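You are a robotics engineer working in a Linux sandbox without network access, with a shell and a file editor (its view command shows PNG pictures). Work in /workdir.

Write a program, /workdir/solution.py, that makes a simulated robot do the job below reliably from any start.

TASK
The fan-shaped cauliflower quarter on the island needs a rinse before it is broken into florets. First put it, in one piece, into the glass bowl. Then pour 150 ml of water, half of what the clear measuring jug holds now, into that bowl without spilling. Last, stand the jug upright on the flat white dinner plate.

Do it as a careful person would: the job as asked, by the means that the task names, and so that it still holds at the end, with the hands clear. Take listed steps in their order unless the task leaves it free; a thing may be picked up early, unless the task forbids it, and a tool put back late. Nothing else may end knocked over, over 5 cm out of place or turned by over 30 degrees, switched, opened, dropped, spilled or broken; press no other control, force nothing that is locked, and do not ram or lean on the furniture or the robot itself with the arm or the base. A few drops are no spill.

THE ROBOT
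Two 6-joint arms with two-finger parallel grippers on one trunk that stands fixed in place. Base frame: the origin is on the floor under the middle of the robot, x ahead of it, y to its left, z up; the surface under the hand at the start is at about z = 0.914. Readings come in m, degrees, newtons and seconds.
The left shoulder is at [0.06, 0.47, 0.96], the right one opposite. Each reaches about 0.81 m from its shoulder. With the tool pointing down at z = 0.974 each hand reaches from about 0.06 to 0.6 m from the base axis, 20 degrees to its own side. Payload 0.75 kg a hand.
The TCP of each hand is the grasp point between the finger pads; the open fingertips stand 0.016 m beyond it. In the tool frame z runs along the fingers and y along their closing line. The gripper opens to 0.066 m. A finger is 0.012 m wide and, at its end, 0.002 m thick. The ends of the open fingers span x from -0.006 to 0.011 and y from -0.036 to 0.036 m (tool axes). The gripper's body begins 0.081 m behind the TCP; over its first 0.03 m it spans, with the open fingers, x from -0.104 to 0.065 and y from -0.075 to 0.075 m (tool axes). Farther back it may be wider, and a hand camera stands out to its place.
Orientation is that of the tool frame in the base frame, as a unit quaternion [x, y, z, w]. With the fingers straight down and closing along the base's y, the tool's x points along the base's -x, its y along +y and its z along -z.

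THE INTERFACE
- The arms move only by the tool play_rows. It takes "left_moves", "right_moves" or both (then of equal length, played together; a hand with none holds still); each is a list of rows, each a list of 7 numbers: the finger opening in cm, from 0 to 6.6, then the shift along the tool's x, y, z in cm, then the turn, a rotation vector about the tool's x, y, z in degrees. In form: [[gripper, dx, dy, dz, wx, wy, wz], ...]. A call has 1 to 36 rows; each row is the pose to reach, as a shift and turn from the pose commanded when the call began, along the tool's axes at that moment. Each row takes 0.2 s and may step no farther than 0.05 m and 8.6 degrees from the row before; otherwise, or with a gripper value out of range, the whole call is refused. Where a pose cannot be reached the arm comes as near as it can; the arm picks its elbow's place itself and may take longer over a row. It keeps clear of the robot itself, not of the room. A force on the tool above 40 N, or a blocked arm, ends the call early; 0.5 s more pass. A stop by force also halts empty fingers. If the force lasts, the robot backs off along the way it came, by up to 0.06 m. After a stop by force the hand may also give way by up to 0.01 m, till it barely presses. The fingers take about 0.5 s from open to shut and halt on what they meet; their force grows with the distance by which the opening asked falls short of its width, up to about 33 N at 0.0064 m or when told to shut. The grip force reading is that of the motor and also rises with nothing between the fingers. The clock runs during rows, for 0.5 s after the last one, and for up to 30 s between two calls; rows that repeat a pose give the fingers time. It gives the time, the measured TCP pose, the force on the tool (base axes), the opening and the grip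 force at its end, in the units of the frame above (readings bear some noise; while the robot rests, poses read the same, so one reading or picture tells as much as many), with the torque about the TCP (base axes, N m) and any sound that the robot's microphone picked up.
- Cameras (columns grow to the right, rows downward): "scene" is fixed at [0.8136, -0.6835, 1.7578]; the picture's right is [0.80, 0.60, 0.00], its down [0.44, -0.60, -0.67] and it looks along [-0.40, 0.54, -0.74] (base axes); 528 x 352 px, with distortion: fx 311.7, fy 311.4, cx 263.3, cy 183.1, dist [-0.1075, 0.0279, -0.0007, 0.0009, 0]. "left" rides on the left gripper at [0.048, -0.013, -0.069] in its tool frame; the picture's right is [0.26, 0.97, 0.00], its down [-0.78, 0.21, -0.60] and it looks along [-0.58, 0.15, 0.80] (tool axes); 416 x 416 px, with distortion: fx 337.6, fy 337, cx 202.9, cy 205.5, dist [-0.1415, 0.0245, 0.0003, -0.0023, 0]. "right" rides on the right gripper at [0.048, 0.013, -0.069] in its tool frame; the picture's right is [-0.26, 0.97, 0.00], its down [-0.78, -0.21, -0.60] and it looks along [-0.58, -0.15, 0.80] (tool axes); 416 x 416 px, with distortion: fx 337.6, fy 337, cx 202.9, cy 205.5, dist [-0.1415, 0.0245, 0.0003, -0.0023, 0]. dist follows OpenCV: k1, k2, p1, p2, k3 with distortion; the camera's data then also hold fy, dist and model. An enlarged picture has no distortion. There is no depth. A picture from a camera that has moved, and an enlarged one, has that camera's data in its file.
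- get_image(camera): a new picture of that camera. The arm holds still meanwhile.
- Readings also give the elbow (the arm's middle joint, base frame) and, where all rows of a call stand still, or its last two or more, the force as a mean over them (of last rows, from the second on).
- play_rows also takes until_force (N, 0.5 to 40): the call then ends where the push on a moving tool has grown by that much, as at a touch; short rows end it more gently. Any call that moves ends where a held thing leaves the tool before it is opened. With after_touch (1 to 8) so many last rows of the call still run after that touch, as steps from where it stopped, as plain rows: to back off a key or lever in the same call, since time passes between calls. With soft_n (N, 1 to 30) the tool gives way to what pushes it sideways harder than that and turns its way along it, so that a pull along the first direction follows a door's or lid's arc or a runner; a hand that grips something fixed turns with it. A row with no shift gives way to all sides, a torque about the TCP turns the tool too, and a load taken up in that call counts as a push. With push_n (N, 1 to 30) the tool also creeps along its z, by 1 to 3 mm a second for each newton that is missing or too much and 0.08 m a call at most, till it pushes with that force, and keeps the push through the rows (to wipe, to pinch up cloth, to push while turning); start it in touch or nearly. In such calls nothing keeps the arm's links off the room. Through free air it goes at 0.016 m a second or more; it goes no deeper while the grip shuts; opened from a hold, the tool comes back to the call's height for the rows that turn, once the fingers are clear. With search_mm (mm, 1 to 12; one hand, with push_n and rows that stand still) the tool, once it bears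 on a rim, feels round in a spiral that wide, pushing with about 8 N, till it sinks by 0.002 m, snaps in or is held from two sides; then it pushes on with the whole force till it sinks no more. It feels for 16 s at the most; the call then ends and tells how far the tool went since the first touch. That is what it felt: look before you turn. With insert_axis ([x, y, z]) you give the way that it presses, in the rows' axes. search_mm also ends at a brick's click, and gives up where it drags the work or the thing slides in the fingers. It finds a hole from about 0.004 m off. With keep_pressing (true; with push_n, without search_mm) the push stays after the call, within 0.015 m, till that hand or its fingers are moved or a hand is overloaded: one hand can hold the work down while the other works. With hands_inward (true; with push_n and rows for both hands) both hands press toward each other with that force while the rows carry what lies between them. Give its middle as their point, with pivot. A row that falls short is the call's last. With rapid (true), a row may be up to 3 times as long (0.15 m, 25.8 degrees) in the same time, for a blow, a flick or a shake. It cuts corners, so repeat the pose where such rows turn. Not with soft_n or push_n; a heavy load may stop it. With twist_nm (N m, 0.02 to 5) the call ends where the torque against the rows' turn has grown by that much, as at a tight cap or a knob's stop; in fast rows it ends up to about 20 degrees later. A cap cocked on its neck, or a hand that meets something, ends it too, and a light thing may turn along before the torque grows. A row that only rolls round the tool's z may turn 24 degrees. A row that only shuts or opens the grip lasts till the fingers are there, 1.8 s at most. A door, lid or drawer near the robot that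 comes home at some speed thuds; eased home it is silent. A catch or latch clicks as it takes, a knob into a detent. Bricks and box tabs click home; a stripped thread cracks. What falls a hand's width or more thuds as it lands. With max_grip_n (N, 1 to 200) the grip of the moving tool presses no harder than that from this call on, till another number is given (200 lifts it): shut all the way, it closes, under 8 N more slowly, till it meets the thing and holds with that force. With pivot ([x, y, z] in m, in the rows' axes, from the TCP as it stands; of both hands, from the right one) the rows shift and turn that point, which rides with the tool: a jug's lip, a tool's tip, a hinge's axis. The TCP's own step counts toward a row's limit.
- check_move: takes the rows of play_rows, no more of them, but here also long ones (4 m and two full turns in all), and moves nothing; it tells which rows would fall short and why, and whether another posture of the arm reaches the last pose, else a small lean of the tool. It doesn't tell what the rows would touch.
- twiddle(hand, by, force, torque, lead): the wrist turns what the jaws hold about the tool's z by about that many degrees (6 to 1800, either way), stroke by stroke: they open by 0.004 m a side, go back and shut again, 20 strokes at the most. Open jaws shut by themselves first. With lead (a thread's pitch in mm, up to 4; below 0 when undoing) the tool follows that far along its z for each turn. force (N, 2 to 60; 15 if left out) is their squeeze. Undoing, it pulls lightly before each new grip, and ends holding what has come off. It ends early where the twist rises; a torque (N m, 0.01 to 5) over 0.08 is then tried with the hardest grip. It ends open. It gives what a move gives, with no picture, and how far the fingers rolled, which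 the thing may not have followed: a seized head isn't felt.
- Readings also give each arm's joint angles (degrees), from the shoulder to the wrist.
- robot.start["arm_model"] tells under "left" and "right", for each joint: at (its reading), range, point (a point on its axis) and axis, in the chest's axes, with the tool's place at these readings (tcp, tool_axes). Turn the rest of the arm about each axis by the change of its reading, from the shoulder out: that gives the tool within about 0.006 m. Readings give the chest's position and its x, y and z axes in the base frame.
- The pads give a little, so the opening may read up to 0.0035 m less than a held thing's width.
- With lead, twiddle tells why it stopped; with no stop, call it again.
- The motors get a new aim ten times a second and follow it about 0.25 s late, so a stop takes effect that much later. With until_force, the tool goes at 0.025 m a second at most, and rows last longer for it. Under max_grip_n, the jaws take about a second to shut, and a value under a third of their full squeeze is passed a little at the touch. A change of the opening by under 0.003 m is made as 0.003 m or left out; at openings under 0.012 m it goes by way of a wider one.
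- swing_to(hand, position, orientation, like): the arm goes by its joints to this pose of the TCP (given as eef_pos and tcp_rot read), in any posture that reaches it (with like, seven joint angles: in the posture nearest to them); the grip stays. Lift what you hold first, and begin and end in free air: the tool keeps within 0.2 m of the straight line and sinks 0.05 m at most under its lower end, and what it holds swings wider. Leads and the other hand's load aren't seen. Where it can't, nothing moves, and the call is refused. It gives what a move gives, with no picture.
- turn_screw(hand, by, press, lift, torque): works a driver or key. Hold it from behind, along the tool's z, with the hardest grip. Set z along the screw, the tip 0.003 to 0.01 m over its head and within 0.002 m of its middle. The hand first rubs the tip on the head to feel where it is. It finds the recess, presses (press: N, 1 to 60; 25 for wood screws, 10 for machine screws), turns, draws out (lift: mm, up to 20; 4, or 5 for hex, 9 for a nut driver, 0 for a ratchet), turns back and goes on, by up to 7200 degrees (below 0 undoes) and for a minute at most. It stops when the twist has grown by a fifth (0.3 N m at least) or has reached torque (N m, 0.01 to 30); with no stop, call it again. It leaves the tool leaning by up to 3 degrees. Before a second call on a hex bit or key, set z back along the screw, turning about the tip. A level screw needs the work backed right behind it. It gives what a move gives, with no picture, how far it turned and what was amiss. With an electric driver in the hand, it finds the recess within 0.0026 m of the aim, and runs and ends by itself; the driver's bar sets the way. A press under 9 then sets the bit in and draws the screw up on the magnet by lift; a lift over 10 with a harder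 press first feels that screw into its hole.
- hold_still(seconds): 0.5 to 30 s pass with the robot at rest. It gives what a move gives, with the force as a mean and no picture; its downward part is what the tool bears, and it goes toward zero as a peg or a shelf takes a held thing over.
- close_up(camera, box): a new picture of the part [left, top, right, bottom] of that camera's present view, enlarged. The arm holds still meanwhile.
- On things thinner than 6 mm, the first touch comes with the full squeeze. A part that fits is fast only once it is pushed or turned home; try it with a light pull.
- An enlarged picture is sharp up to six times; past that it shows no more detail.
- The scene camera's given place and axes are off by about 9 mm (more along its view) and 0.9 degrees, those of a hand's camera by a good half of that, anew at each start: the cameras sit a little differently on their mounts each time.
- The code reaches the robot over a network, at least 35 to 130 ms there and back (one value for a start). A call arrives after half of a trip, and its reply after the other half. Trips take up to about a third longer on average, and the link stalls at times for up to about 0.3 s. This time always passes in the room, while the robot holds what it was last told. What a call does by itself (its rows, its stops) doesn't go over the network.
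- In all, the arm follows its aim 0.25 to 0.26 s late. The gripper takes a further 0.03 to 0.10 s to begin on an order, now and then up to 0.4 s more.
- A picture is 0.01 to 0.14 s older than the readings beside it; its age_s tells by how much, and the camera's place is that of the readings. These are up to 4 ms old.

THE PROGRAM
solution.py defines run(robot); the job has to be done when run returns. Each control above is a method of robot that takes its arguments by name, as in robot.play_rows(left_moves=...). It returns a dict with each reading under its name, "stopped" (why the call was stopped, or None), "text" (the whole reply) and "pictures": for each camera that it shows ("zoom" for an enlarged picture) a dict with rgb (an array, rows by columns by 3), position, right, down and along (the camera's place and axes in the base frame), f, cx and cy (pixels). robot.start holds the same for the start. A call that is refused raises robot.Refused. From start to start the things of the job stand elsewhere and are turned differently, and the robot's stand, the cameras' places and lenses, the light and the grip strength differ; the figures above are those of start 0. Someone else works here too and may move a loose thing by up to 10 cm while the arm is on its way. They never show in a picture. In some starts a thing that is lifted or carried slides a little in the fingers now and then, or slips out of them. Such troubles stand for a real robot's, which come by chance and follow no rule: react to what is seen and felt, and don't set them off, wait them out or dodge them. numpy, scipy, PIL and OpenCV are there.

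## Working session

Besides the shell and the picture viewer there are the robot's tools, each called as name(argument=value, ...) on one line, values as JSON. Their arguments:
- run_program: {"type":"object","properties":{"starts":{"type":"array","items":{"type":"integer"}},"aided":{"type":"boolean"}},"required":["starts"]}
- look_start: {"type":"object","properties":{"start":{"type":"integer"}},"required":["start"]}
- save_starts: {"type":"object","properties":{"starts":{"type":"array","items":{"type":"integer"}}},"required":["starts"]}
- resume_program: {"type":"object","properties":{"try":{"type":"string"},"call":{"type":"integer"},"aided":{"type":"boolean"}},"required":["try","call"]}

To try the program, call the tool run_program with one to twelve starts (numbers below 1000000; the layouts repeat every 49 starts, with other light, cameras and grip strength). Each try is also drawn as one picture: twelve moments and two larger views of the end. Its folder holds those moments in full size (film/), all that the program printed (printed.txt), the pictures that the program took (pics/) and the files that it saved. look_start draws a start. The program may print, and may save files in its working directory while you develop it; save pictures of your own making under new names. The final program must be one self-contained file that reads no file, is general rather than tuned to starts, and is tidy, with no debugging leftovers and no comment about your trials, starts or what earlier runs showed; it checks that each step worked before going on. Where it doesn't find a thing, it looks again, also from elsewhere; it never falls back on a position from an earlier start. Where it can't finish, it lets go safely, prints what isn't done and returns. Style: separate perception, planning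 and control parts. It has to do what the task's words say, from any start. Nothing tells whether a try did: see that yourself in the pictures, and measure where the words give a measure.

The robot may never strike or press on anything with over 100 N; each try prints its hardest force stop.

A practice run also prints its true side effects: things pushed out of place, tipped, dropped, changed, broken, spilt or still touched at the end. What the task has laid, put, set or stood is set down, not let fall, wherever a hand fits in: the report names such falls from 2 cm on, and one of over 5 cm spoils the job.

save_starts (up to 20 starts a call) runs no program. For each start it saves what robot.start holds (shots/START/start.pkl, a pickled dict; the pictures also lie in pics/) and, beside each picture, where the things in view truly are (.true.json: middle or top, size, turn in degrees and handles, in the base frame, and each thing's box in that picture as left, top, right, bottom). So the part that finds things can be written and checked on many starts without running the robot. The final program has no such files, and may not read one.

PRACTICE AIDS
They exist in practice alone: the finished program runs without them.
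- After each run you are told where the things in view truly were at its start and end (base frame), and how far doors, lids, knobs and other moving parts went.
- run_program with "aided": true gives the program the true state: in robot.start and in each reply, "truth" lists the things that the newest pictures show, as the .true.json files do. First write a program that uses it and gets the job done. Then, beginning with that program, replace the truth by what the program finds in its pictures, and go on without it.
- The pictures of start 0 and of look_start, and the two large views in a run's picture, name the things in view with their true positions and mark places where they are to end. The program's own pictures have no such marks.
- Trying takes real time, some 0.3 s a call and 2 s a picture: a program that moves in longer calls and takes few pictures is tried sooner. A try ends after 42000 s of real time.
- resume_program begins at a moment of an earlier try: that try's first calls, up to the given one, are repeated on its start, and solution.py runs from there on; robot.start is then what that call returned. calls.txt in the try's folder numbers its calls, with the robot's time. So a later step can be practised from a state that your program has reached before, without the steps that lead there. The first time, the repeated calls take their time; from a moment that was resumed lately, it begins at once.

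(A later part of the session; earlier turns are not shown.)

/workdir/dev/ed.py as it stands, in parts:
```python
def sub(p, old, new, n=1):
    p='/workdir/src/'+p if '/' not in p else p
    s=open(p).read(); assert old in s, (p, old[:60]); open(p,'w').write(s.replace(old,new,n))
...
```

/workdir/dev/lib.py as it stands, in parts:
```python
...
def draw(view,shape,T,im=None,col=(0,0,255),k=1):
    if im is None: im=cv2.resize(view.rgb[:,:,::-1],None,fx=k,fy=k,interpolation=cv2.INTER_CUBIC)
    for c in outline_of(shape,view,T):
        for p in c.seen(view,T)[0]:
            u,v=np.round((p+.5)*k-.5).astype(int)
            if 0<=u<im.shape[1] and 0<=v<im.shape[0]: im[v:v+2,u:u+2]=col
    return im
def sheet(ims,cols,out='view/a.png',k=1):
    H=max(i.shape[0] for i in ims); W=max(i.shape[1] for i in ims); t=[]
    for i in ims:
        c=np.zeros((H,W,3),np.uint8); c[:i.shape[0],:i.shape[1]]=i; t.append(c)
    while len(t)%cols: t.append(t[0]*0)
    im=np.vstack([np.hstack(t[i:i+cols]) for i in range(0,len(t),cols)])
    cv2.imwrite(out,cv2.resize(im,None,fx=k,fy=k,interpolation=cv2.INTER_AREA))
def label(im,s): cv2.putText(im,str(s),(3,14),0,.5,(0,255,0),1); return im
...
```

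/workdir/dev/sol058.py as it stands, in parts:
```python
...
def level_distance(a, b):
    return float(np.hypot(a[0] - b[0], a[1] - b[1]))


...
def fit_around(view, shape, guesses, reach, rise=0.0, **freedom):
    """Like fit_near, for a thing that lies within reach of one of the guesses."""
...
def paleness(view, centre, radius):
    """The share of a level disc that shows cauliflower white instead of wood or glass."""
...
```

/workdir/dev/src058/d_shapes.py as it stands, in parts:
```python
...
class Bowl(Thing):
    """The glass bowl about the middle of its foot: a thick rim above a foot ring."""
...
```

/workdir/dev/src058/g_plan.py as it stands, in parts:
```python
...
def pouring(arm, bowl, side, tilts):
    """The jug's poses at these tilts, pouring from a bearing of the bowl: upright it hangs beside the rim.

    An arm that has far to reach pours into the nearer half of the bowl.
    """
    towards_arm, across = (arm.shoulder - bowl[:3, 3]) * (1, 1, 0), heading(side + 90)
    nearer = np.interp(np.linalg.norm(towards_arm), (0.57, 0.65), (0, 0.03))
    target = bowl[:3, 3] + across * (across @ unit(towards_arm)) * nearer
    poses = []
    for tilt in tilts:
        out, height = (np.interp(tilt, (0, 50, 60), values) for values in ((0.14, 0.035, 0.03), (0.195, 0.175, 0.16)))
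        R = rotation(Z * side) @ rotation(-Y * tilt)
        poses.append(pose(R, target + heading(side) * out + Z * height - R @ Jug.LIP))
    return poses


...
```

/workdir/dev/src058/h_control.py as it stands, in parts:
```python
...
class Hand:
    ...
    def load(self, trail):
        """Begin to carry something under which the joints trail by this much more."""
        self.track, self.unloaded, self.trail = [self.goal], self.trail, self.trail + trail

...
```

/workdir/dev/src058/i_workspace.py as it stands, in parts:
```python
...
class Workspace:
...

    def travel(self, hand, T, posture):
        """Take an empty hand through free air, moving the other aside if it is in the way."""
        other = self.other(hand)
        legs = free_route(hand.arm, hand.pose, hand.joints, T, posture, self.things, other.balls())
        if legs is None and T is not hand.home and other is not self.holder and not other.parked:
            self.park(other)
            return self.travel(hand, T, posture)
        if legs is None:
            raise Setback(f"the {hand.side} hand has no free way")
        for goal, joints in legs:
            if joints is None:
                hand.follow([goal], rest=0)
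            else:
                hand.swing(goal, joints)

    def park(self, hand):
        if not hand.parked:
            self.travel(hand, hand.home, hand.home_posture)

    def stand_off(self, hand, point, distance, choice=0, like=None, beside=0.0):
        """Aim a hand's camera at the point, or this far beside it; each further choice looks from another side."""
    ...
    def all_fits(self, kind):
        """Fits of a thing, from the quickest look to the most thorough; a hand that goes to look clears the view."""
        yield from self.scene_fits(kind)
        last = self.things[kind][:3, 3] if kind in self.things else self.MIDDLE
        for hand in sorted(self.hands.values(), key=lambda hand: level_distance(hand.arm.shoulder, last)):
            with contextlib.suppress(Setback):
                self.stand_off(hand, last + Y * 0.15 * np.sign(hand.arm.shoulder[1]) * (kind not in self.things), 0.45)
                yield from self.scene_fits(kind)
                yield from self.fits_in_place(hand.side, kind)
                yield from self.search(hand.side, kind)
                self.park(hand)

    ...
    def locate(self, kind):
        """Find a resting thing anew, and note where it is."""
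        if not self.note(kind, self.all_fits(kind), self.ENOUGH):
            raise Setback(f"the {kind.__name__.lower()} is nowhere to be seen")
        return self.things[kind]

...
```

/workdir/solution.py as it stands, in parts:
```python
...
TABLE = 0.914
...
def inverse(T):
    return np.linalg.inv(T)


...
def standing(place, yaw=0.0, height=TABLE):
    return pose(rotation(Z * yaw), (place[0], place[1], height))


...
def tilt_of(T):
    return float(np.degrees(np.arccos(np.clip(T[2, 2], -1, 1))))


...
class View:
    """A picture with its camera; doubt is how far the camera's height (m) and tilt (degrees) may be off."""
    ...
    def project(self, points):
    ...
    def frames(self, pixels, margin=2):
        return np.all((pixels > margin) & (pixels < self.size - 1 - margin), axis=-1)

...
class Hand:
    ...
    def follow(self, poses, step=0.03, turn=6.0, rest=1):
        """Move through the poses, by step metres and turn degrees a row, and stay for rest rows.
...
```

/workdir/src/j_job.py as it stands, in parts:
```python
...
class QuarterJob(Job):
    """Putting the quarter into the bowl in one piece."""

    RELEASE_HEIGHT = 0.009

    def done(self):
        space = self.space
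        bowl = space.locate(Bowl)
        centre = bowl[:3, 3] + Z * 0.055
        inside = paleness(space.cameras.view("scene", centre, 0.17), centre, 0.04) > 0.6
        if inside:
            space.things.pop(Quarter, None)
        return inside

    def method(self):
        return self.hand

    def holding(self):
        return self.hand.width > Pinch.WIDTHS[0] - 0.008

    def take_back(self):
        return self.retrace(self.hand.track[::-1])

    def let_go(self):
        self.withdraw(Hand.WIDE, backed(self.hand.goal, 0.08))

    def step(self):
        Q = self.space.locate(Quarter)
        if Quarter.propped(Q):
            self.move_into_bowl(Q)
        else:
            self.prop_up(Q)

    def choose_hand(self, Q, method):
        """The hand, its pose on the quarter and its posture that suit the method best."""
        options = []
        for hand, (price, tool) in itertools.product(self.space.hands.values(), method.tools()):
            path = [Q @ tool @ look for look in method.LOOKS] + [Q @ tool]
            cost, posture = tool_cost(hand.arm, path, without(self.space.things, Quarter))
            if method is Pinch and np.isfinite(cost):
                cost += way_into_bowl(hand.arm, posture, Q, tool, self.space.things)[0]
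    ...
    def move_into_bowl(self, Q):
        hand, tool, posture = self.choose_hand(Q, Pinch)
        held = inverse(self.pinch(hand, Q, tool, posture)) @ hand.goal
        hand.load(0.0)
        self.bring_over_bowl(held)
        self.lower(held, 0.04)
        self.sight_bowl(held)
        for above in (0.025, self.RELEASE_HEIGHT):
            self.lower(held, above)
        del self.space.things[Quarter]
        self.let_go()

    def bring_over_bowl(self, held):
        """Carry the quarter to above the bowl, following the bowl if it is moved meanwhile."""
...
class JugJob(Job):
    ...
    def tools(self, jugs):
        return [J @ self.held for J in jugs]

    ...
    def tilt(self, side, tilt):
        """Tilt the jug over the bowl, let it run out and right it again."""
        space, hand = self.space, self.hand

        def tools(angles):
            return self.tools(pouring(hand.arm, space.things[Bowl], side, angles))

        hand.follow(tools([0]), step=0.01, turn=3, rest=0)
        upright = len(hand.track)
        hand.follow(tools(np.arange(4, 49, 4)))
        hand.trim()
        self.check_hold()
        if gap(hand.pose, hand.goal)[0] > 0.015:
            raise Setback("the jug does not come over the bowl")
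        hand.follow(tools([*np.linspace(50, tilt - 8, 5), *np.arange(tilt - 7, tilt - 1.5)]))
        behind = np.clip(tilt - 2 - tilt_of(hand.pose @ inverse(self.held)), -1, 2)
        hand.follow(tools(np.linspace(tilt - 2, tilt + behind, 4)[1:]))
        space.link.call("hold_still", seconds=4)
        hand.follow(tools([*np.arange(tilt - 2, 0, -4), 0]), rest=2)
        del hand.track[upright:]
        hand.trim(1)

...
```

View /workdir/runs/059_start134/film.png

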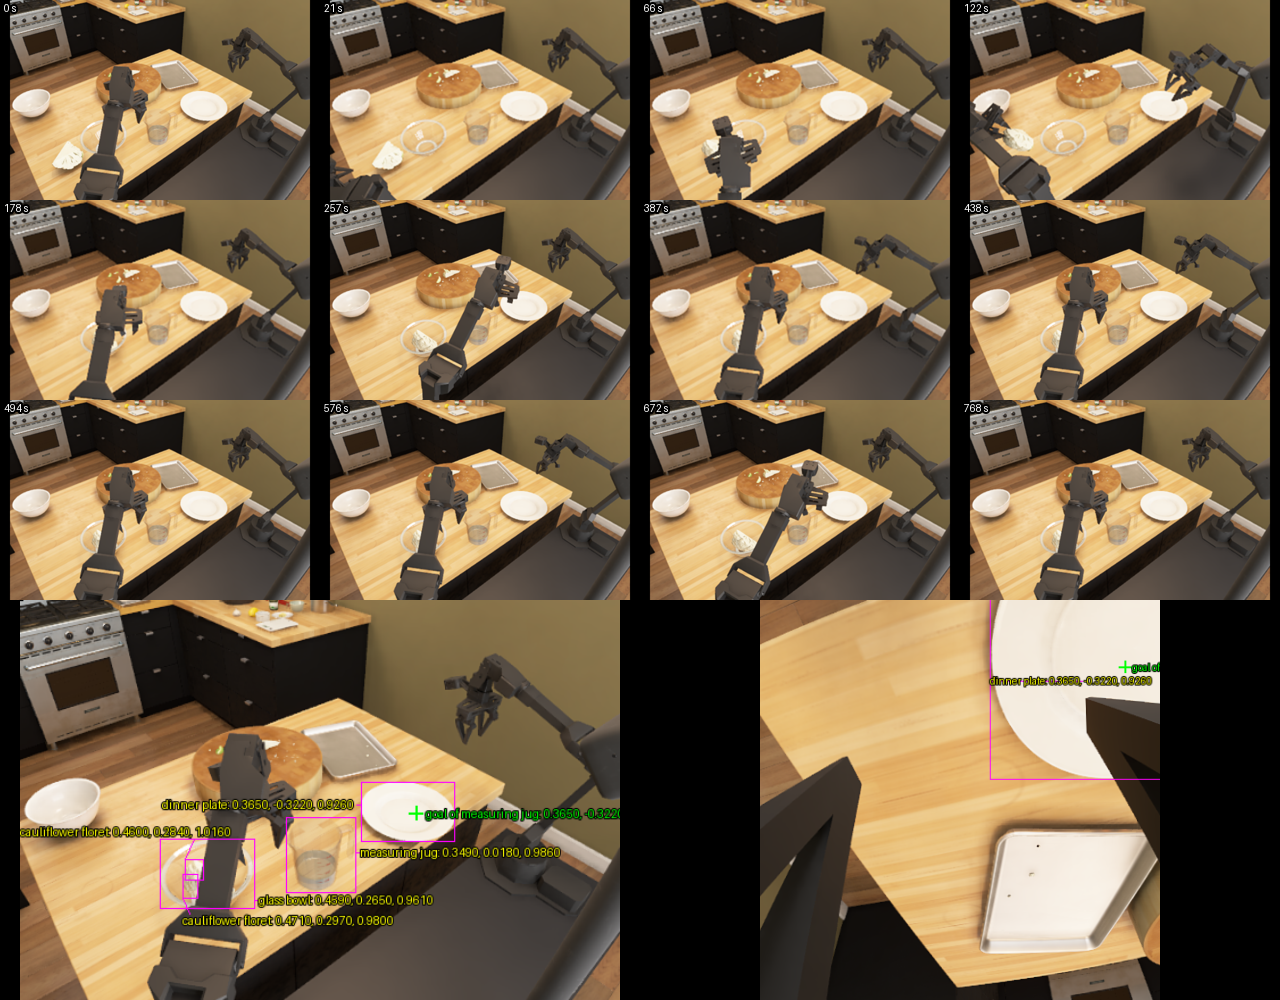

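```bash
cd /workdir; python3 - <<'E'
exec(open('dev/ed.py').read())
sub('src/j_job.py','''    RELEASE_HEIGHT = 0.009

    def done(self):
        space = self.space
        bowl = space.locate(Bowl)
        centre = bowl[:3, 3] + Z * 0.055
        inside = paleness(space.cameras.view("scene", centre, 0.17), centre, 0.04) > 0.6
        if inside:
            space.things.pop(Quarter, None)
        return inside
''','''    RELEASE_HEIGHT = 0.009

    def __init__(self, space):
        super().__init__(space)
        self.lifted = False

    def shows_in_bowl(self, camera):
        bowl = self.space.things[Bowl]
        view = self.space.cameras.view(camera, bowl[:3, 3] + Z * 0.055, 0.17)
        if camera != "scene":
            score, bowl = fit_around(view, Bowl.outline, [bowl], 0.05)
            if score < self.space.ENOUGH:
                return False
        return paleness(view, bowl[:3, 3] + Z * 0.055, 0.04) > 0.6

    def done(self):
        """Whether the quarter is seen in the bowl. A parked arm may hide it, so the hands go to look too."""
        space = self.space
        middle = Bowl.middle(space.locate(Bowl))
        inside = self.shows_in_bowl("scene")
        for hand in space.nearest_hands(middle):
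            if self.lifted and not inside:
                with contextlib.suppress(Setback):
                    space.stand_off(hand, middle, 0.4)
                    inside = self.shows_in_bowl(hand.side) or self.shows_in_bowl("scene")
                    space.park(hand)
        if inside:
            space.things.pop(Quarter, None)
        return inside
''')
sub('src/j_job.py','''        hand.load(0.0)
        self.bring_over_bowl(held)
''','''        hand.load(0.0)
        self.lifted = True
        self.bring_over_bowl(held)
''')
sub('src/i_workspace.py','''    def travel(self, hand, T, posture):''','''    def nearest_hands(self, point):
        return sorted(self.hands.values(), key=lambda hand: level_distance(hand.arm.shoulder, point))

    def travel(self, hand, T, posture):''')
sub('src/i_workspace.py','''        for hand in sorted(self.hands.values(), key=lambda hand: level_distance(hand.arm.shoulder, last)):''','''        for hand in self.nearest_hands(last):''')
E
cat dev/lib.py; grep -n "class Thing" -A22 src/d_shapes.py; grep -n "def viewpoints" -A36 src/*.py; grep -n "def through" -A16 src/*.py; sed -n 78,124p src/h_control.py
```

```text
import glob, json, pickle, sys
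for f in sorted(glob.glob('/workdir/src/[a-y]*.py')): exec(compile(open(f).read(),f,'exec'))
np.set_printoptions(suppress=True,linewidth=170,precision=3)
def load(f):
    p=json.load(open(f[:-4]+'.json')); p={k:(np.array(v) if isinstance(v,list) else v) for k,v in p.items()}; p['rgb']=cv2.imread(f)[:,:,::-1].copy(); return p
def shot(s): return pickle.load(open(f'/workdir/shots/{s}/start.pkl','rb'))
def truth(s): 
    T=json.load(open(f'/workdir/shots/{s%49}/pics/000_scene.true.json'))['things']
    return {k:t for t in T for k in('quarter','bowl','jug','plate') if k in t['name'] and 'white' not in t['name']}
def draw(view,shape,T,im=None,col=(0,0,255),k=1):
    if im is None: im=cv2.resize(view.rgb[:,:,::-1],None,fx=k,fy=k,interpolation=cv2.INTER_CUBIC)
    for c in outline_of(shape,view,T):
        for p in c.seen(view,T)[0]:
            u,v=np.round((p+.5)*k-.5).astype(int)
            if 0<=u<im.shape[1] and 0<=v<im.shape[0]: im[v:v+2,u:u+2]=col
    return im
def sheet(ims,cols,out='view/a.png',k=1):
    H=max(i.shape[0] for i in ims); W=max(i.shape[1] for i in ims); t=[]
    for i in ims:
        c=np.zeros((H,W,3),np.uint8); c[:i.shape[0],:i.shape[1]]=i; t.append(c)
    while len(t)%cols: t.append(t[0]*0)
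    im=np.vstack([np.hstack(t[i:i+cols]) for i in range(0,len(t),cols)])
    cv2.imwrite(out,cv2.resize(im,None,fx=k,fy=k,interpolation=cv2.INTER_AREA))
def label(im,s): cv2.putText(im,str(s),(3,14),0,.5,(0,255,0),1); return im
def vload(f, hide=True):
    d=pickle.load(open(f,'rb')); rgb=cv2.imdecode(d['png'],1)
    v=View(dict(right=d['pose'][:3,0],down=d['pose'][:3,1],along=d['pose'][:3,2],position=d['pose'][:3,3],f=d['focal'][0],fy=d['focal'][1],cx=d['centre'][0],cy=d['centre'][1],dist=d['lens'],rgb=rgb),d['doubt'])
    if hide: v.hidden=np.unpackbits(d['hidden'])[:v.hidden.size].reshape(v.hidden.shape).astype(bool)
    v.truth=d['truth']; v.extra=d.get('extra'); return v
def data(run):
    f=open(f'/workdir/runs/{run}/data.pkl','rb'); D=[]
    while 1:
        try: D.append(pickle.load(f))
        except EOFError: return D
def jac(arm,q):
    Ts=arm.tool_poses(np.vstack([q,q+np.eye(6)*.01]))
    return np.array([np.r_[(T-Ts[0])[:3,3],np.radians(rotvec(T@inverse(Ts[0])))] for T in Ts[1:]]).T/np.radians(.01)
20:class Thing:
21-    """A kind of thing: its outline, the cone that covers it (SOLID) and the ball that shows all of it (SIZE)."""
22-
23-    SOLID = SIZE = None
24-
25-    @classmethod
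26-    def resting(cls, T):
27-        """The pose on the table that is nearest to T."""
28-        return standing(T[:3, 3])
29-
30-    @classmethod
31-    def middle(cls, T):
32-        return apply(T, Z * cls.SOLID[2] / 2)
33-
34-    @classmethod
35-    def search(cls, place, _level):
36-        """The poses and the outline with which to look for it in a wide picture."""
37-        return [standing(place)], cls.outline
38-
39-
40-class Quarter(Thing):
41-    """The cauliflower quarter about its centre of mass, lying on its curd.
42-
src/f_arm.py:171:def viewpoints(arm, camera, point, distance, things, other_arm, like=None, beside=0.0):
src/f_arm.py-172-    """Tool poses, with postures, from which the hand's camera has a clear view of the point; best first.
src/f_arm.py-173-
src/f_arm.py-174-    The camera is aimed this far beside the point, and postures near the one to be like are favoured.
src/f_arm.py-175-    """
src/f_arm.py-176-    options, outward = [], bearing(point - arm.shoulder)
src/f_arm.py-177-    favoured, weight = (outward, 0.0013) if like is None else (bearing(arm.tool_poses([like])[0][:3, 2]), 0.01)
src/f_arm.py-178-    for aside, pitch, far in itertools.product(range(-120, 121, 15), (55, 65, 75, 85), (0.8, 1.0, 1.25, 1.6)):
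src/f_arm.py-179-        T = aimed(outward + aside, pitch, np.zeros(3))
src/f_arm.py-180-        eye = T @ camera @ pose(rotation(X * 7))
src/f_arm.py-181-        place = point + beside - distance * far * eye[:3, 2]
src/f_arm.py-182-        T = shifted(T, place - eye[:3, 3])
src/f_arm.py-183-        cost, posture = arm.strain([T], like)
src/f_arm.py-184-        if np.isfinite(cost):
src/f_arm.py-185-            balls, sight = arm.balls([T]), np.insert(np.linspace(place, point, 12)[:-1], 3, 0, axis=1)
src/f_arm.py-186-            cost += (penalty(clearance(balls, things), 0.035, 0.07) + penalty(separation(balls, other_arm), 0.07, 0.14)
src/f_arm.py-187-                     + 2 * penalty(separation(sight, other_arm), -0.05, 0.07) + max(0.5 * (far - 1), 2 * (1 - far))
src/f_arm.py-188-                     + 0.02 * abs(pitch - 75) + weight * abs(wrap(outward + aside - favoured)))
src/f_arm.py-189-            options.append((cost, T, posture))
src/f_arm.py-190-    return [option[1:] for option in sorted(options, key=lambda option: option[0]) if np.isfinite(option[0])]
src/f_arm.py-191-
src/f_arm.py-192-
src/a_geometry.py:140:def through(poses, step, turn):
src/a_geometry.py-141-    """The path from the first pose through the others, in short steps."""
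src/a_geometry.py-142-    return poses[:1] + [T for A, B in zip(poses, poses[1:]) for T in between(A, B, step, turn)]
src/a_geometry.py-143-
src/a_geometry.py-144-
--
src/c_edges.py:138:    def through(cls, corners, inside, kind, spacing=0.003):
src/c_edges.py-139-        """The polyline through the corners; inside is a point on its inner side."""
src/c_edges.py-140-        corners = np.asarray(corners, float)
src/c_edges.py-141-        points, along = [], []
src/c_edges.py-142-        for a, b in zip(corners, corners[1:]):
src/c_edges.py-143-            count = max(1, round(np.linalg.norm(b - a) / spacing))
src/c_edges.py-144-            points += [a + (b - a) * (i + 0.5) / count for i in range(count)]
src/c_edges.py-145-            along += [unit(b - a)] * count
src/c_edges.py-146-        return cls(np.array(points), np.array(along), unit(np.array(points) - inside), kind)
src/c_edges.py-147-
src/c_edges.py-148-    @classmethod
src/c_edges.py-149-    def ring(cls, radius, height, kind, count=72):
src/c_edges.py-150-        outward = heading(np.arange(count) * 360 / count)
src/c_edges.py-151-        points = outward * np.reshape(radius, (-1, 1)) + Z * height
src/c_edges.py-152-        return cls(points, unit(np.roll(points, -1, 0) - np.roll(points, 1, 0)), outward, kind)
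src/c_edges.py-153-
src/c_edges.py-154-    def part(self, keep, outward=None):
            self.goal = self.aim = self.pose
            stretched = self.arm.solve([self.pose])[2][0] < Arm.EASY_SPARE
            raise (Stall if stretched and "force" in reply["stopped"] else Halt)(reply["stopped"])

    def play(self, aims, **options):
        for first in range(0, len(aims), 36):
            batch = aims[first:first + 36]
            steps = [inverse(self.aim) @ T for T in batch]
            rows = [[100 * self.opening, *(100 * T[:3, 3]).tolist(), *rotvec(T).tolist()] for T in steps]
            reply = self.link.call("play_rows", **{f"{self.side}_moves": rows}, **options)
            self.aim = batch[-1]
            self.check(reply)
            if short := re.search(r"out of reach.*?row (\d+).*", reply["text"]):
                self.goal, self.aim = self.pose, batch[int(short[1]) - 1]
                raise Stall(f"the {self.side} hand is {short[0]}")

    def leverage(self, T):
        """How much more each joint trails at this pose: the shoulder's share grows with the reach."""
        wrist = backed(T, Arm.HAND)[:3, 3]
        return np.array([1, max(level_distance(wrist, self.arm.shoulder), 0.2) / 0.5, 1, 1, 1, 1])

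    def aims(self, path, careful, turn):
        """What to command so that the tool passes through the path, with no joint turning more than this in a row.

        When a stretched arm lifts one of shoulder and elbow and lowers the other, their friction reads
        as a great force on the tool. There they move in turn.
        """
        passed, *way = self.arm.way([self.pose] + path, self.joints)
        last, aims = passed, []
        for T, joints, spare in zip(path, way, self.arm.solve(path)[2]):
            moves, lifted = np.abs(joints - passed) > 0.06, np.minimum(joints, passed)
            self.rising, passed = np.where(moves, joints > passed, self.rising), np.where(moves, joints, passed)
            stages = [(joints, self.rising)]
            if self.rising[1] != self.rising[2] and spare < 0.5 * careful:
                stages = [(np.where(self.LIFTING, stage, joints), np.where(self.LIFTING, lowering, self.rising))
                          for stage, lowering in ((lifted, False), (lifted, False), (joints, True), (joints, True))]
            for stage, self.rising in stages:
                rows = np.linspace(last, stage, 2 + int(np.abs(stage - last).max() / turn))[1:]
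                aims.extend(rows + np.choose(self.rising, self.trail) * self.leverage(T))
                last = stage
        return through([self.aim] + self.arm.tool_poses(aims), 0.048, 8.4)[1:]

    def paced(self, path, careful):
        """The path in shorter steps where the arm is stretched."""
        steps = np.interp(self.arm.solve(path)[2] / careful, (0.55, 0.8, 1), (0.003, 0.007, 0.03))
        return [T for A, B, step in zip([self.goal] + path, path, steps) for T in between(A, B, step, 8.0)]
```

```bash
cd /workdir; python3 - <<'E'
exec(open('dev/ed.py').read())
sub('src/j_job.py','''        hand.follow(tools([*np.linspace(50, tilt - 8, 5), *np.arange(tilt - 7, tilt - 1.5)]))
        behind = np.clip(tilt - 2 - tilt_of(hand.pose @ inverse(self.held)), -1, 2)
        hand.follow(tools(np.linspace(tilt - 2, tilt + behind, 4)[1:]))
''','''        hand.follow(tools([*np.linspace(50, tilt - 9, 5), *np.linspace(tilt - 8, tilt, 21)]))
''')
sub('src/j_job.py','''"""Tilt the jug over the bowl, let it run out and right it again."""''','''"""Tilt the jug over the bowl, slowly enough for a thin stream, let it run out and right it again."""''')
sub('src/g_plan.py','(0.14, 0.035, 0.03)','(0.14, 0.045, 0.04)')
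E
cat $(ls src/*.py | LC_ALL=C sort) > solution.py; python3 -m pyflakes solution.py; awk 'length>120' solution.py; grep -n "KEEPS, AT\|TOLERANCE, RES" runs/051_start*/solution.py | head -2; grep -n "KEEPS, AT\|TOLERANCE, RES" runs/056_start105/solution.py;  ls -t dev/*.py | head -40 | tr '\n' ' '
cat > dev/t_pale.py <<'E'
exec(open('dev/lib.py').read())
r='runs/059_start134/pics/'
B=standing(np.array([0.459,0.265,TABLE]))
ims=[]
for f in sorted(glob.glob(r+'*_left.png')+glob.glob(r+'*_right.png')+glob.glob(r+'*_scene.png')):
    n=int(f.split('/')[-1][:3])
    if n>260 or (n<100 and 'scene' not in f) or (30<n<100): continue
    v=View(load(f),(0.005,3.0)) if 'scene' not in f else View(load(f))
    if not v.frames(v.project(Bowl.middle(B)),10): continue
    s,b=fit_around(v,Bowl.outline,[B],0.05)
    p=paleness(v,b[:3,3]+Z*0.055,0.04)
    print(f[-14:],round(s,2),round(p,2),b[:3,3])
    ims.append(label(draw(v,Bowl.outline,b),f'{f[-14:]} {s:.2f} {p:.2f}'))
sheet(ims,5,k=.6)
E
python3 dev/t_pale.py
```

```text
runs/051_start100/solution.py:1327:    KEEPS, AT_TILT, PER_DEGREE = 225.0, 64.0, 16.0
runs/051_start101/solution.py:1327:    KEEPS, AT_TILT, PER_DEGREE = 225.0, 64.0, 16.0
1347:    KEEPS, AT_TILT, PER_DEGREE = 225.0, 64.0, 16.0
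dev/t_sp2.py dev/t_sp.py dev/t_pour.py dev/t_end.py dev/sol058.py dev/dbg.py dev/t_dose3.py dev/t_re4.py dev/t_mask.py dev/t_re3.py dev/t_re2.py dev/t_dose2.py dev/t_re.py dev/t_dose.py dev/sol056.py dev/t_routes2.py dev/s5.py dev/mk_dump.py dev/sol051.py dev/t_lev.py dev/t_lev2.py dev/s4.py dev/t_yaw7.py dev/t_near.py dev/t_yaw6.py dev/t_yaw5.py dev/t_yaw4.py dev/t_yaw3.py dev/t_yaw2.py dev/t_yaw.py dev/x12.py dev/t_held.py dev/s2.py dev/w.py dev/s3.py dev/s.py dev/t_obs.py dev/x3.py dev/rec.py dev/x11.py /000_scene.png 0.46 0.07 [0.475 0.277 0.909]
/001_scene.png 0.46 0.07 [0.475 0.277 0.909]
/003_scene.png 0.46 0.07 [0.475 0.277 0.909]
/005_scene.png 0.46 0.07 [0.475 0.277 0.909]
/008_scene.png 0.46 0.07 [0.475 0.277 0.909]
/010_scene.png 0.46 0.07 [0.475 0.277 0.909]
/111_scene.png 0.46 0.12 [0.477 0.276 0.906]
/118_scene.png 0.37 0.02 [0.476 0.275 0.908]
s/122_left.png 0.54 0.88 [0.468 0.276 0.911]
/131_scene.png 0.46 0.12 [0.477 0.276 0.906]
/144_scene.png 0.45 0.12 [0.477 0.276 0.906]
/152_scene.png 0.45 0.12 [0.478 0.276 0.906]
/166_scene.png 0.58 0.93 [0.481 0.274 0.903]
/182_scene.png 0.43 0.17 [0.478 0.275 0.906]
/189_scene.png 0.44 0.16 [0.478 0.275 0.906]
/203_scene.png 0.47 0.93 [0.483 0.274 0.9  ]
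/219_scene.png 0.46 0.12 [0.477 0.276 0.906]
/226_scene.png 0.46 0.12 [0.478 0.276 0.906]
/240_scene.png 0.47 0.93 [0.485 0.273 0.9  ]
/256_scene.png 0.45 0.12 [0.478 0.276 0.906]
python3.13: No module named pyflakes
```

View /workdir/view/a.png

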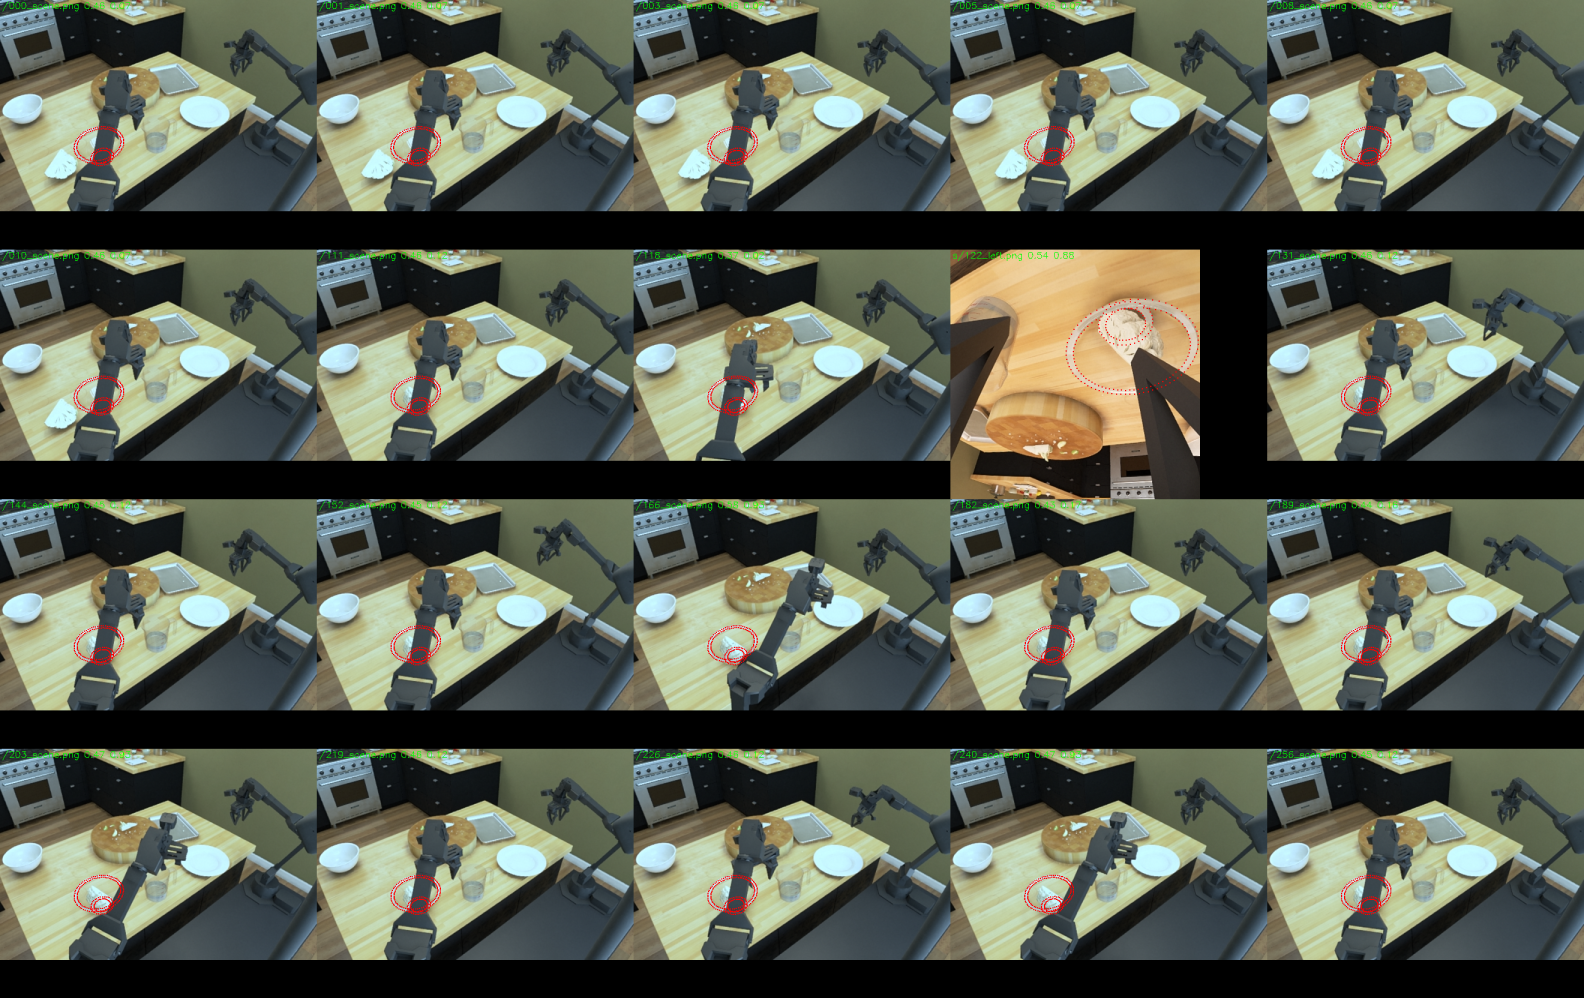

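```bash
cd /workdir; nproc; cat dev/t_routes2.py; head -30 dev/s5.py; ls dev/*.py | tr '\n' ' '
```

```text
2
exec(open('dev/lib.py').read())
import multiprocessing as mp
st=shot(0); arms=[Arm(h,st) for h in('left','right')]; grips=list(Grip.every(arms))
def one(s):
    EYE=shot(s)["pictures"]["scene"]["position"]
    t=truth(s); q=t['quarter']['centre']; j=t['jug']
    W={Bowl:standing(t['bowl']['centre']),Plate:standing(t['plate']['centre']),Block:standing((q[0]+.291,q[1]-.53)),Jug:standing(np.array(j['centre'])-.012*heading(j['yaw']),j['yaw'])}
    tab=np.float32([(q[0]-.235,q[1]+.12),(q[0]-.235,-1),(1.2,-1),(1.2,q[1]+.12)])
    R=JugRoutes(grips,[g.price for g in grips],W,tab,W[Jug],np.array(shot(s)['pictures']['scene']['position'])); C=R.chain(True)
    c=[c for c in C if c.side is not None][0]; P=pouring(c.grip.arm,W[Bowl],c.side,R.TILTS)
    return f"{s}:{len(C)}{c.grip.arm.side[0]}{c.side} in{within(tab,P[0])*1000:.0f} e{elevation(np.array(EYE)-P[0][:3,3]):.0f} sp{c.grip.arm.solve([J@c.grip.tool for J in c.path+P])[2].min()*1000:.0f}"
with mp.Pool(2) as p: print(' | '.join(p.map(one,range(49))))
exec(open('dev/lib.py').read())
O=pickle.load(open(f'dev/{sys.argv[1]}.pkl','rb')); ims=[]
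for a in sys.argv[2:]:
    r,t=a.split(':'); o=[o for o in O if o['run'].endswith('start'+r) and o['tag']==t][0]; r=o['run']
    v=vload(f'runs/{r}/v{t}.pkl'); f=pickle.load(open(sorted(glob.glob(f'runs/{r}/f{t}_*.pkl'))[-1],'rb'))
    if f[0]=='held': v.pose=f[3]
    T=o['T']; k=2; c=v.project(apply(T,(0.01,0,.06))); x0,y0=np.maximum((c-(112,125)).astype(int),0)
    raw=cv2.resize(v.rgb[:,:,::-1],None,fx=k,fy=k,interpolation=cv2.INTER_CUBIC); raw=(255*(raw/255)**.7).astype(np.uint8)
    d=draw(v,Jug.outline,T,raw.copy(),k=k); draw(v,Jug.shore(Jug.level(o['vol'])),pose((inverse(upright_turn(T))@T)[:3,:3],apply(T,Z*Jug.level(o['vol']))),d,(0,255,0),k)
    for im in (raw,d): ims.append(label(im[y0*k:(y0+250)*k,x0*k:(x0+225)*k].copy(),f"{a} {o['vol']:.0f}ml tilt{o['tilt']:.0f}"))
sheet(ims,4,k=0.95)
dev/base.py dev/bowlfit.py dev/d.py dev/dbg.py dev/e1.py dev/e2.py dev/e3.py dev/e4.py dev/e5.py dev/e6.py dev/e7.py dev/e8.py dev/e9.py dev/ed.py dev/fing.py dev/gsearch.py dev/gsearch2.py dev/holds.py dev/j.py dev/jugfit.py dev/lib.py dev/mk_dump.py dev/mk_res.py dev/near.py dev/pick.py dev/planes.py dev/q.py dev/qm2.py dev/qmodel.py dev/rec.py dev/recon.py dev/recon2.py dev/res.py dev/s.py dev/s2.py dev/s3.py dev/s4.py dev/s5.py dev/sheet.py dev/slide.py dev/sol051.py dev/sol056.py dev/sol058.py dev/t_dose.py dev/t_dose2.py dev/t_dose3.py dev/t_end.py dev/t_first.py dev/t_held.py dev/t_lev.py dev/t_lev2.py dev/t_mask.py dev/t_near.py dev/t_obs.py dev/t_own.py dev/t_p2.py dev/t_pale.py dev/t_pitch.py dev/t_pour.py dev/t_re.py dev/t_re2.py dev/t_re3.py dev/t_re4.py dev/t_routes.py dev/t_routes2.py dev/t_sp.py dev/t_sp2.py dev/t_yaw.py dev/t_yaw2.py dev/t_yaw3.py dev/t_yaw4.py dev/t_yaw5.py dev/t_yaw6.py dev/t_yaw7.py dev/tile.py dev/w.py dev/x1.py dev/x10.py dev/x11.py dev/x12.py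 dev/x2.py dev/x3.py dev/x4.py dev/x5.py dev/x6.py dev/x7.py dev/x8.py dev/x9.py 
```

```bash
cd /workdir; export OMP_NUM_THREADS=1 OPENBLAS_NUM_THREADS=1; time timeout 250 python3 dev/t_routes2.py > /tmp/new.txt; sed 's#exec(open(.dev/lib.py.).read())#exec(open("dev/lib.py").read().replace("/workdir/src/","/workdir/dev/src058/"))#' dev/t_routes2.py > /tmp/old.py; timeout 250 python3 /tmp/old.py > /tmp/old.txt; paste <(tr '|' '\n' < /tmp/old.txt) <(tr '|' '\n' < /tmp/new.txt)
```

```text
0:4l105 in110 e36 sp90 	0:4l105 in110 e36 sp90 
 1:4l90 in80 e29 sp55 	 1:4l90 in80 e29 sp55 
 2:5l225 in19 e41 sp71 	 2:5l225 in19 e41 sp71 
 3:4l225 in38 e42 sp90 	 3:4l225 in38 e42 sp90 
 4:2r315 in279 e53 sp81 	 4:2r315 in279 e53 sp83 
 5:3r165 in1 e51 sp61 	 5:3r165 in1 e51 sp64 
 6:4l225 in38 e39 sp127 	 6:4l225 in38 e39 sp127 
 7:4l225 in38 e43 sp108 	 7:4l225 in38 e43 sp108 
 8:5l225 in34 e56 sp112 	 8:5l225 in34 e56 sp113 
 9:4l225 in-7 e58 sp103 	 9:4l225 in-7 e58 sp103 
 10:5l225 in89 e48 sp71 	 10:5l225 in89 e48 sp71 
 11:2r165 in-24 e39 sp62 	 11:2r165 in-24 e39 sp66 
 12:5l225 in38 e57 sp59 	 12:5l225 in38 e57 sp59 
 13:4l240 in33 e49 sp100 	 13:4l240 in33 e49 sp100 
 14:4l225 in111 e53 sp61 	 14:4l225 in111 e53 sp63 
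 15:4l240 in82 e39 sp101 	 15:4l240 in82 e39 sp101 
 16:3r315 in217 e56 sp44 	 16:3r315 in217 e56 sp47 
 17:5l240 in82 e55 sp127 	 17:5l240 in82 e55 sp127 
 18:5l240 in61 e44 sp82 	 18:5l240 in61 e44 sp82 
 19:5l240 in82 e54 sp101 	 19:5l240 in82 e54 sp101 
 20:4r300 in178 e53 sp73 	 20:4r300 in178 e53 sp77 
 21:4l225 in41 e56 sp72 	 21:4l225 in41 e56 sp72 
 22:4l240 in82 e43 sp101 	 22:4l240 in82 e43 sp101 
 23:2r300 in270 e40 sp61 	 23:2r300 in270 e40 sp65 
 24:3l240 in151 e49 sp90 	 24:3l240 in151 e49 sp90 
 25:4l75 in92 e37 sp99 	 25:4l75 in92 e37 sp99 
 26:4l105 in81 e40 sp72 	 26:4l105 in81 e40 sp72 
 27:5l225 in88 e37 sp102 	 27:5l225 in88 e37 sp103 
 28:4l225 in7 e36 sp59 	 28:2r165 in-55 e31 sp40 
 29:4l225 in38 e47 sp108 	 29:4l225 in38 e47 sp108 
 30:4l240 in82 e60 sp127 	 30:4l240 in82 e60 sp127 
 31:5l225 in-3 e59 sp97 	 31:5l225 in-3 e59 sp97 
 32:6l240 in82 e57 sp85 	 32:6l240 in82 e57 sp85 
 33:4l240 in82 e55 sp91 	 33:4l240 in82 e55 sp91 
 34:5l240 in77 e51 sp78 	 34:5l240 in77 e51 sp78 
 35:4l225 in4 e45 sp86 	 35:4l225 in4 e45 sp86 
 36:3l240 in82 e45 sp63 	 36:3l240 in82 e45 sp63 
 37:4l225 in34 e45 sp112 	 37:4l225 in34 e45 sp113 
 38:5l240 in82 e50 sp126 	 38:5l240 in82 e50 sp126 
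 39:4l240 in82 e51 sp112 	 39:4l240 in82 e51 sp112 
 40:4l225 in75 e40 sp87 	 40:4l210 in41 e38 sp144 
 41:5l225 in34 e54 sp112 	 41:5l225 in34 e54 sp113 
 42:4l240 in82 e53 sp70 	 42:4l240 in82 e53 sp70 
 43:4l225 in-14 e48 sp105 	 43:4l225 in-14 e48 sp105 
 44:3l225 in96 e59 sp128 	 44:3l225 in96 e59 sp128 
 45:4l120 in78 e36 sp109 	 45:4l120 in78 e36 sp116 
 46:4l240 in82 e49 sp74 	 46:4l240 in82 e49 sp74 
 47:4l240 in70 e53 sp76 	 47:4l240 in70 e53 sp76 
 48:5l240 in82 e43 sp80	 48:5l240 in82 e43 sp80
real	0m27.213s
user	0m47.963s
sys	0m0.122s
```

```bash
cd /workdir; python3 -c "import ast;ast.parse(open('solution.py').read())"; cp solution.py dev/sol060.py; rm -rf dev/src060; cp -r src dev/src060; diff dev/sol058.py solution.py
```

```text
1225c1225
<         out, height = (np.interp(tilt, (0, 50, 60), values) for values in ((0.14, 0.035, 0.03), (0.195, 0.175, 0.16)))
---
>         out, height = (np.interp(tilt, (0, 50, 60), values) for values in ((0.14, 0.045, 0.04), (0.195, 0.175, 0.16)))
1624a1625,1627
>     def nearest_hands(self, point):
>         return sorted(self.hands.values(), key=lambda hand: level_distance(hand.arm.shoulder, point))
> 
1699c1702
<         for hand in sorted(self.hands.values(), key=lambda hand: level_distance(hand.arm.shoulder, last)):
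---
>         for hand in self.nearest_hands(last):
1867a1871,1883
>     def __init__(self, space):
>         super().__init__(space)
>         self.lifted = False
> 
>     def shows_in_bowl(self, camera):
>         bowl = self.space.things[Bowl]
>         view = self.space.cameras.view(camera, bowl[:3, 3] + Z * 0.055, 0.17)
>         if camera != "scene":
>             score, bowl = fit_around(view, Bowl.outline, [bowl], 0.05)
>             if score < self.space.ENOUGH:
>                 return False
>         return paleness(view, bowl[:3, 3] + Z * 0.055, 0.04) > 0.6
> 
1868a1885
>         """Whether the quarter is seen in the bowl. A parked arm may hide it, so the hands go to look too."""
1870,1872c1887,1894
<         bowl = space.locate(Bowl)
<         centre = bowl[:3, 3] + Z * 0.055
<         inside = paleness(space.cameras.view("scene", centre, 0.17), centre, 0.04) > 0.6
---
>         middle = Bowl.middle(space.locate(Bowl))
>         inside = self.shows_in_bowl("scene")
>         for hand in space.nearest_hands(middle):
>             if self.lifted and not inside:
>                 with contextlib.suppress(Setback):
>                     space.stand_off(hand, middle, 0.4)
>                     inside = self.shows_in_bowl(hand.side) or self.shows_in_bowl("scene")
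>                     space.park(hand)
1963a1986
>         self.lifted = True
2272c2295
<         """Tilt the jug over the bowl, let it run out and right it again."""
---
>         """Tilt the jug over the bowl, slowly enough for a thin stream, let it run out and right it again."""
2285,2287c2308
<         hand.follow(tools([*np.linspace(50, tilt - 8, 5), *np.arange(tilt - 7, tilt - 1.5)]))
<         behind = np.clip(tilt - 2 - tilt_of(hand.pose @ inverse(self.held)), -1, 2)
<         hand.follow(tools(np.linspace(tilt - 2, tilt + behind, 4)[1:]))
---
>         hand.follow(tools([*np.linspace(50, tilt - 9, 5), *np.linspace(tilt - 8, tilt, 21)]))
```

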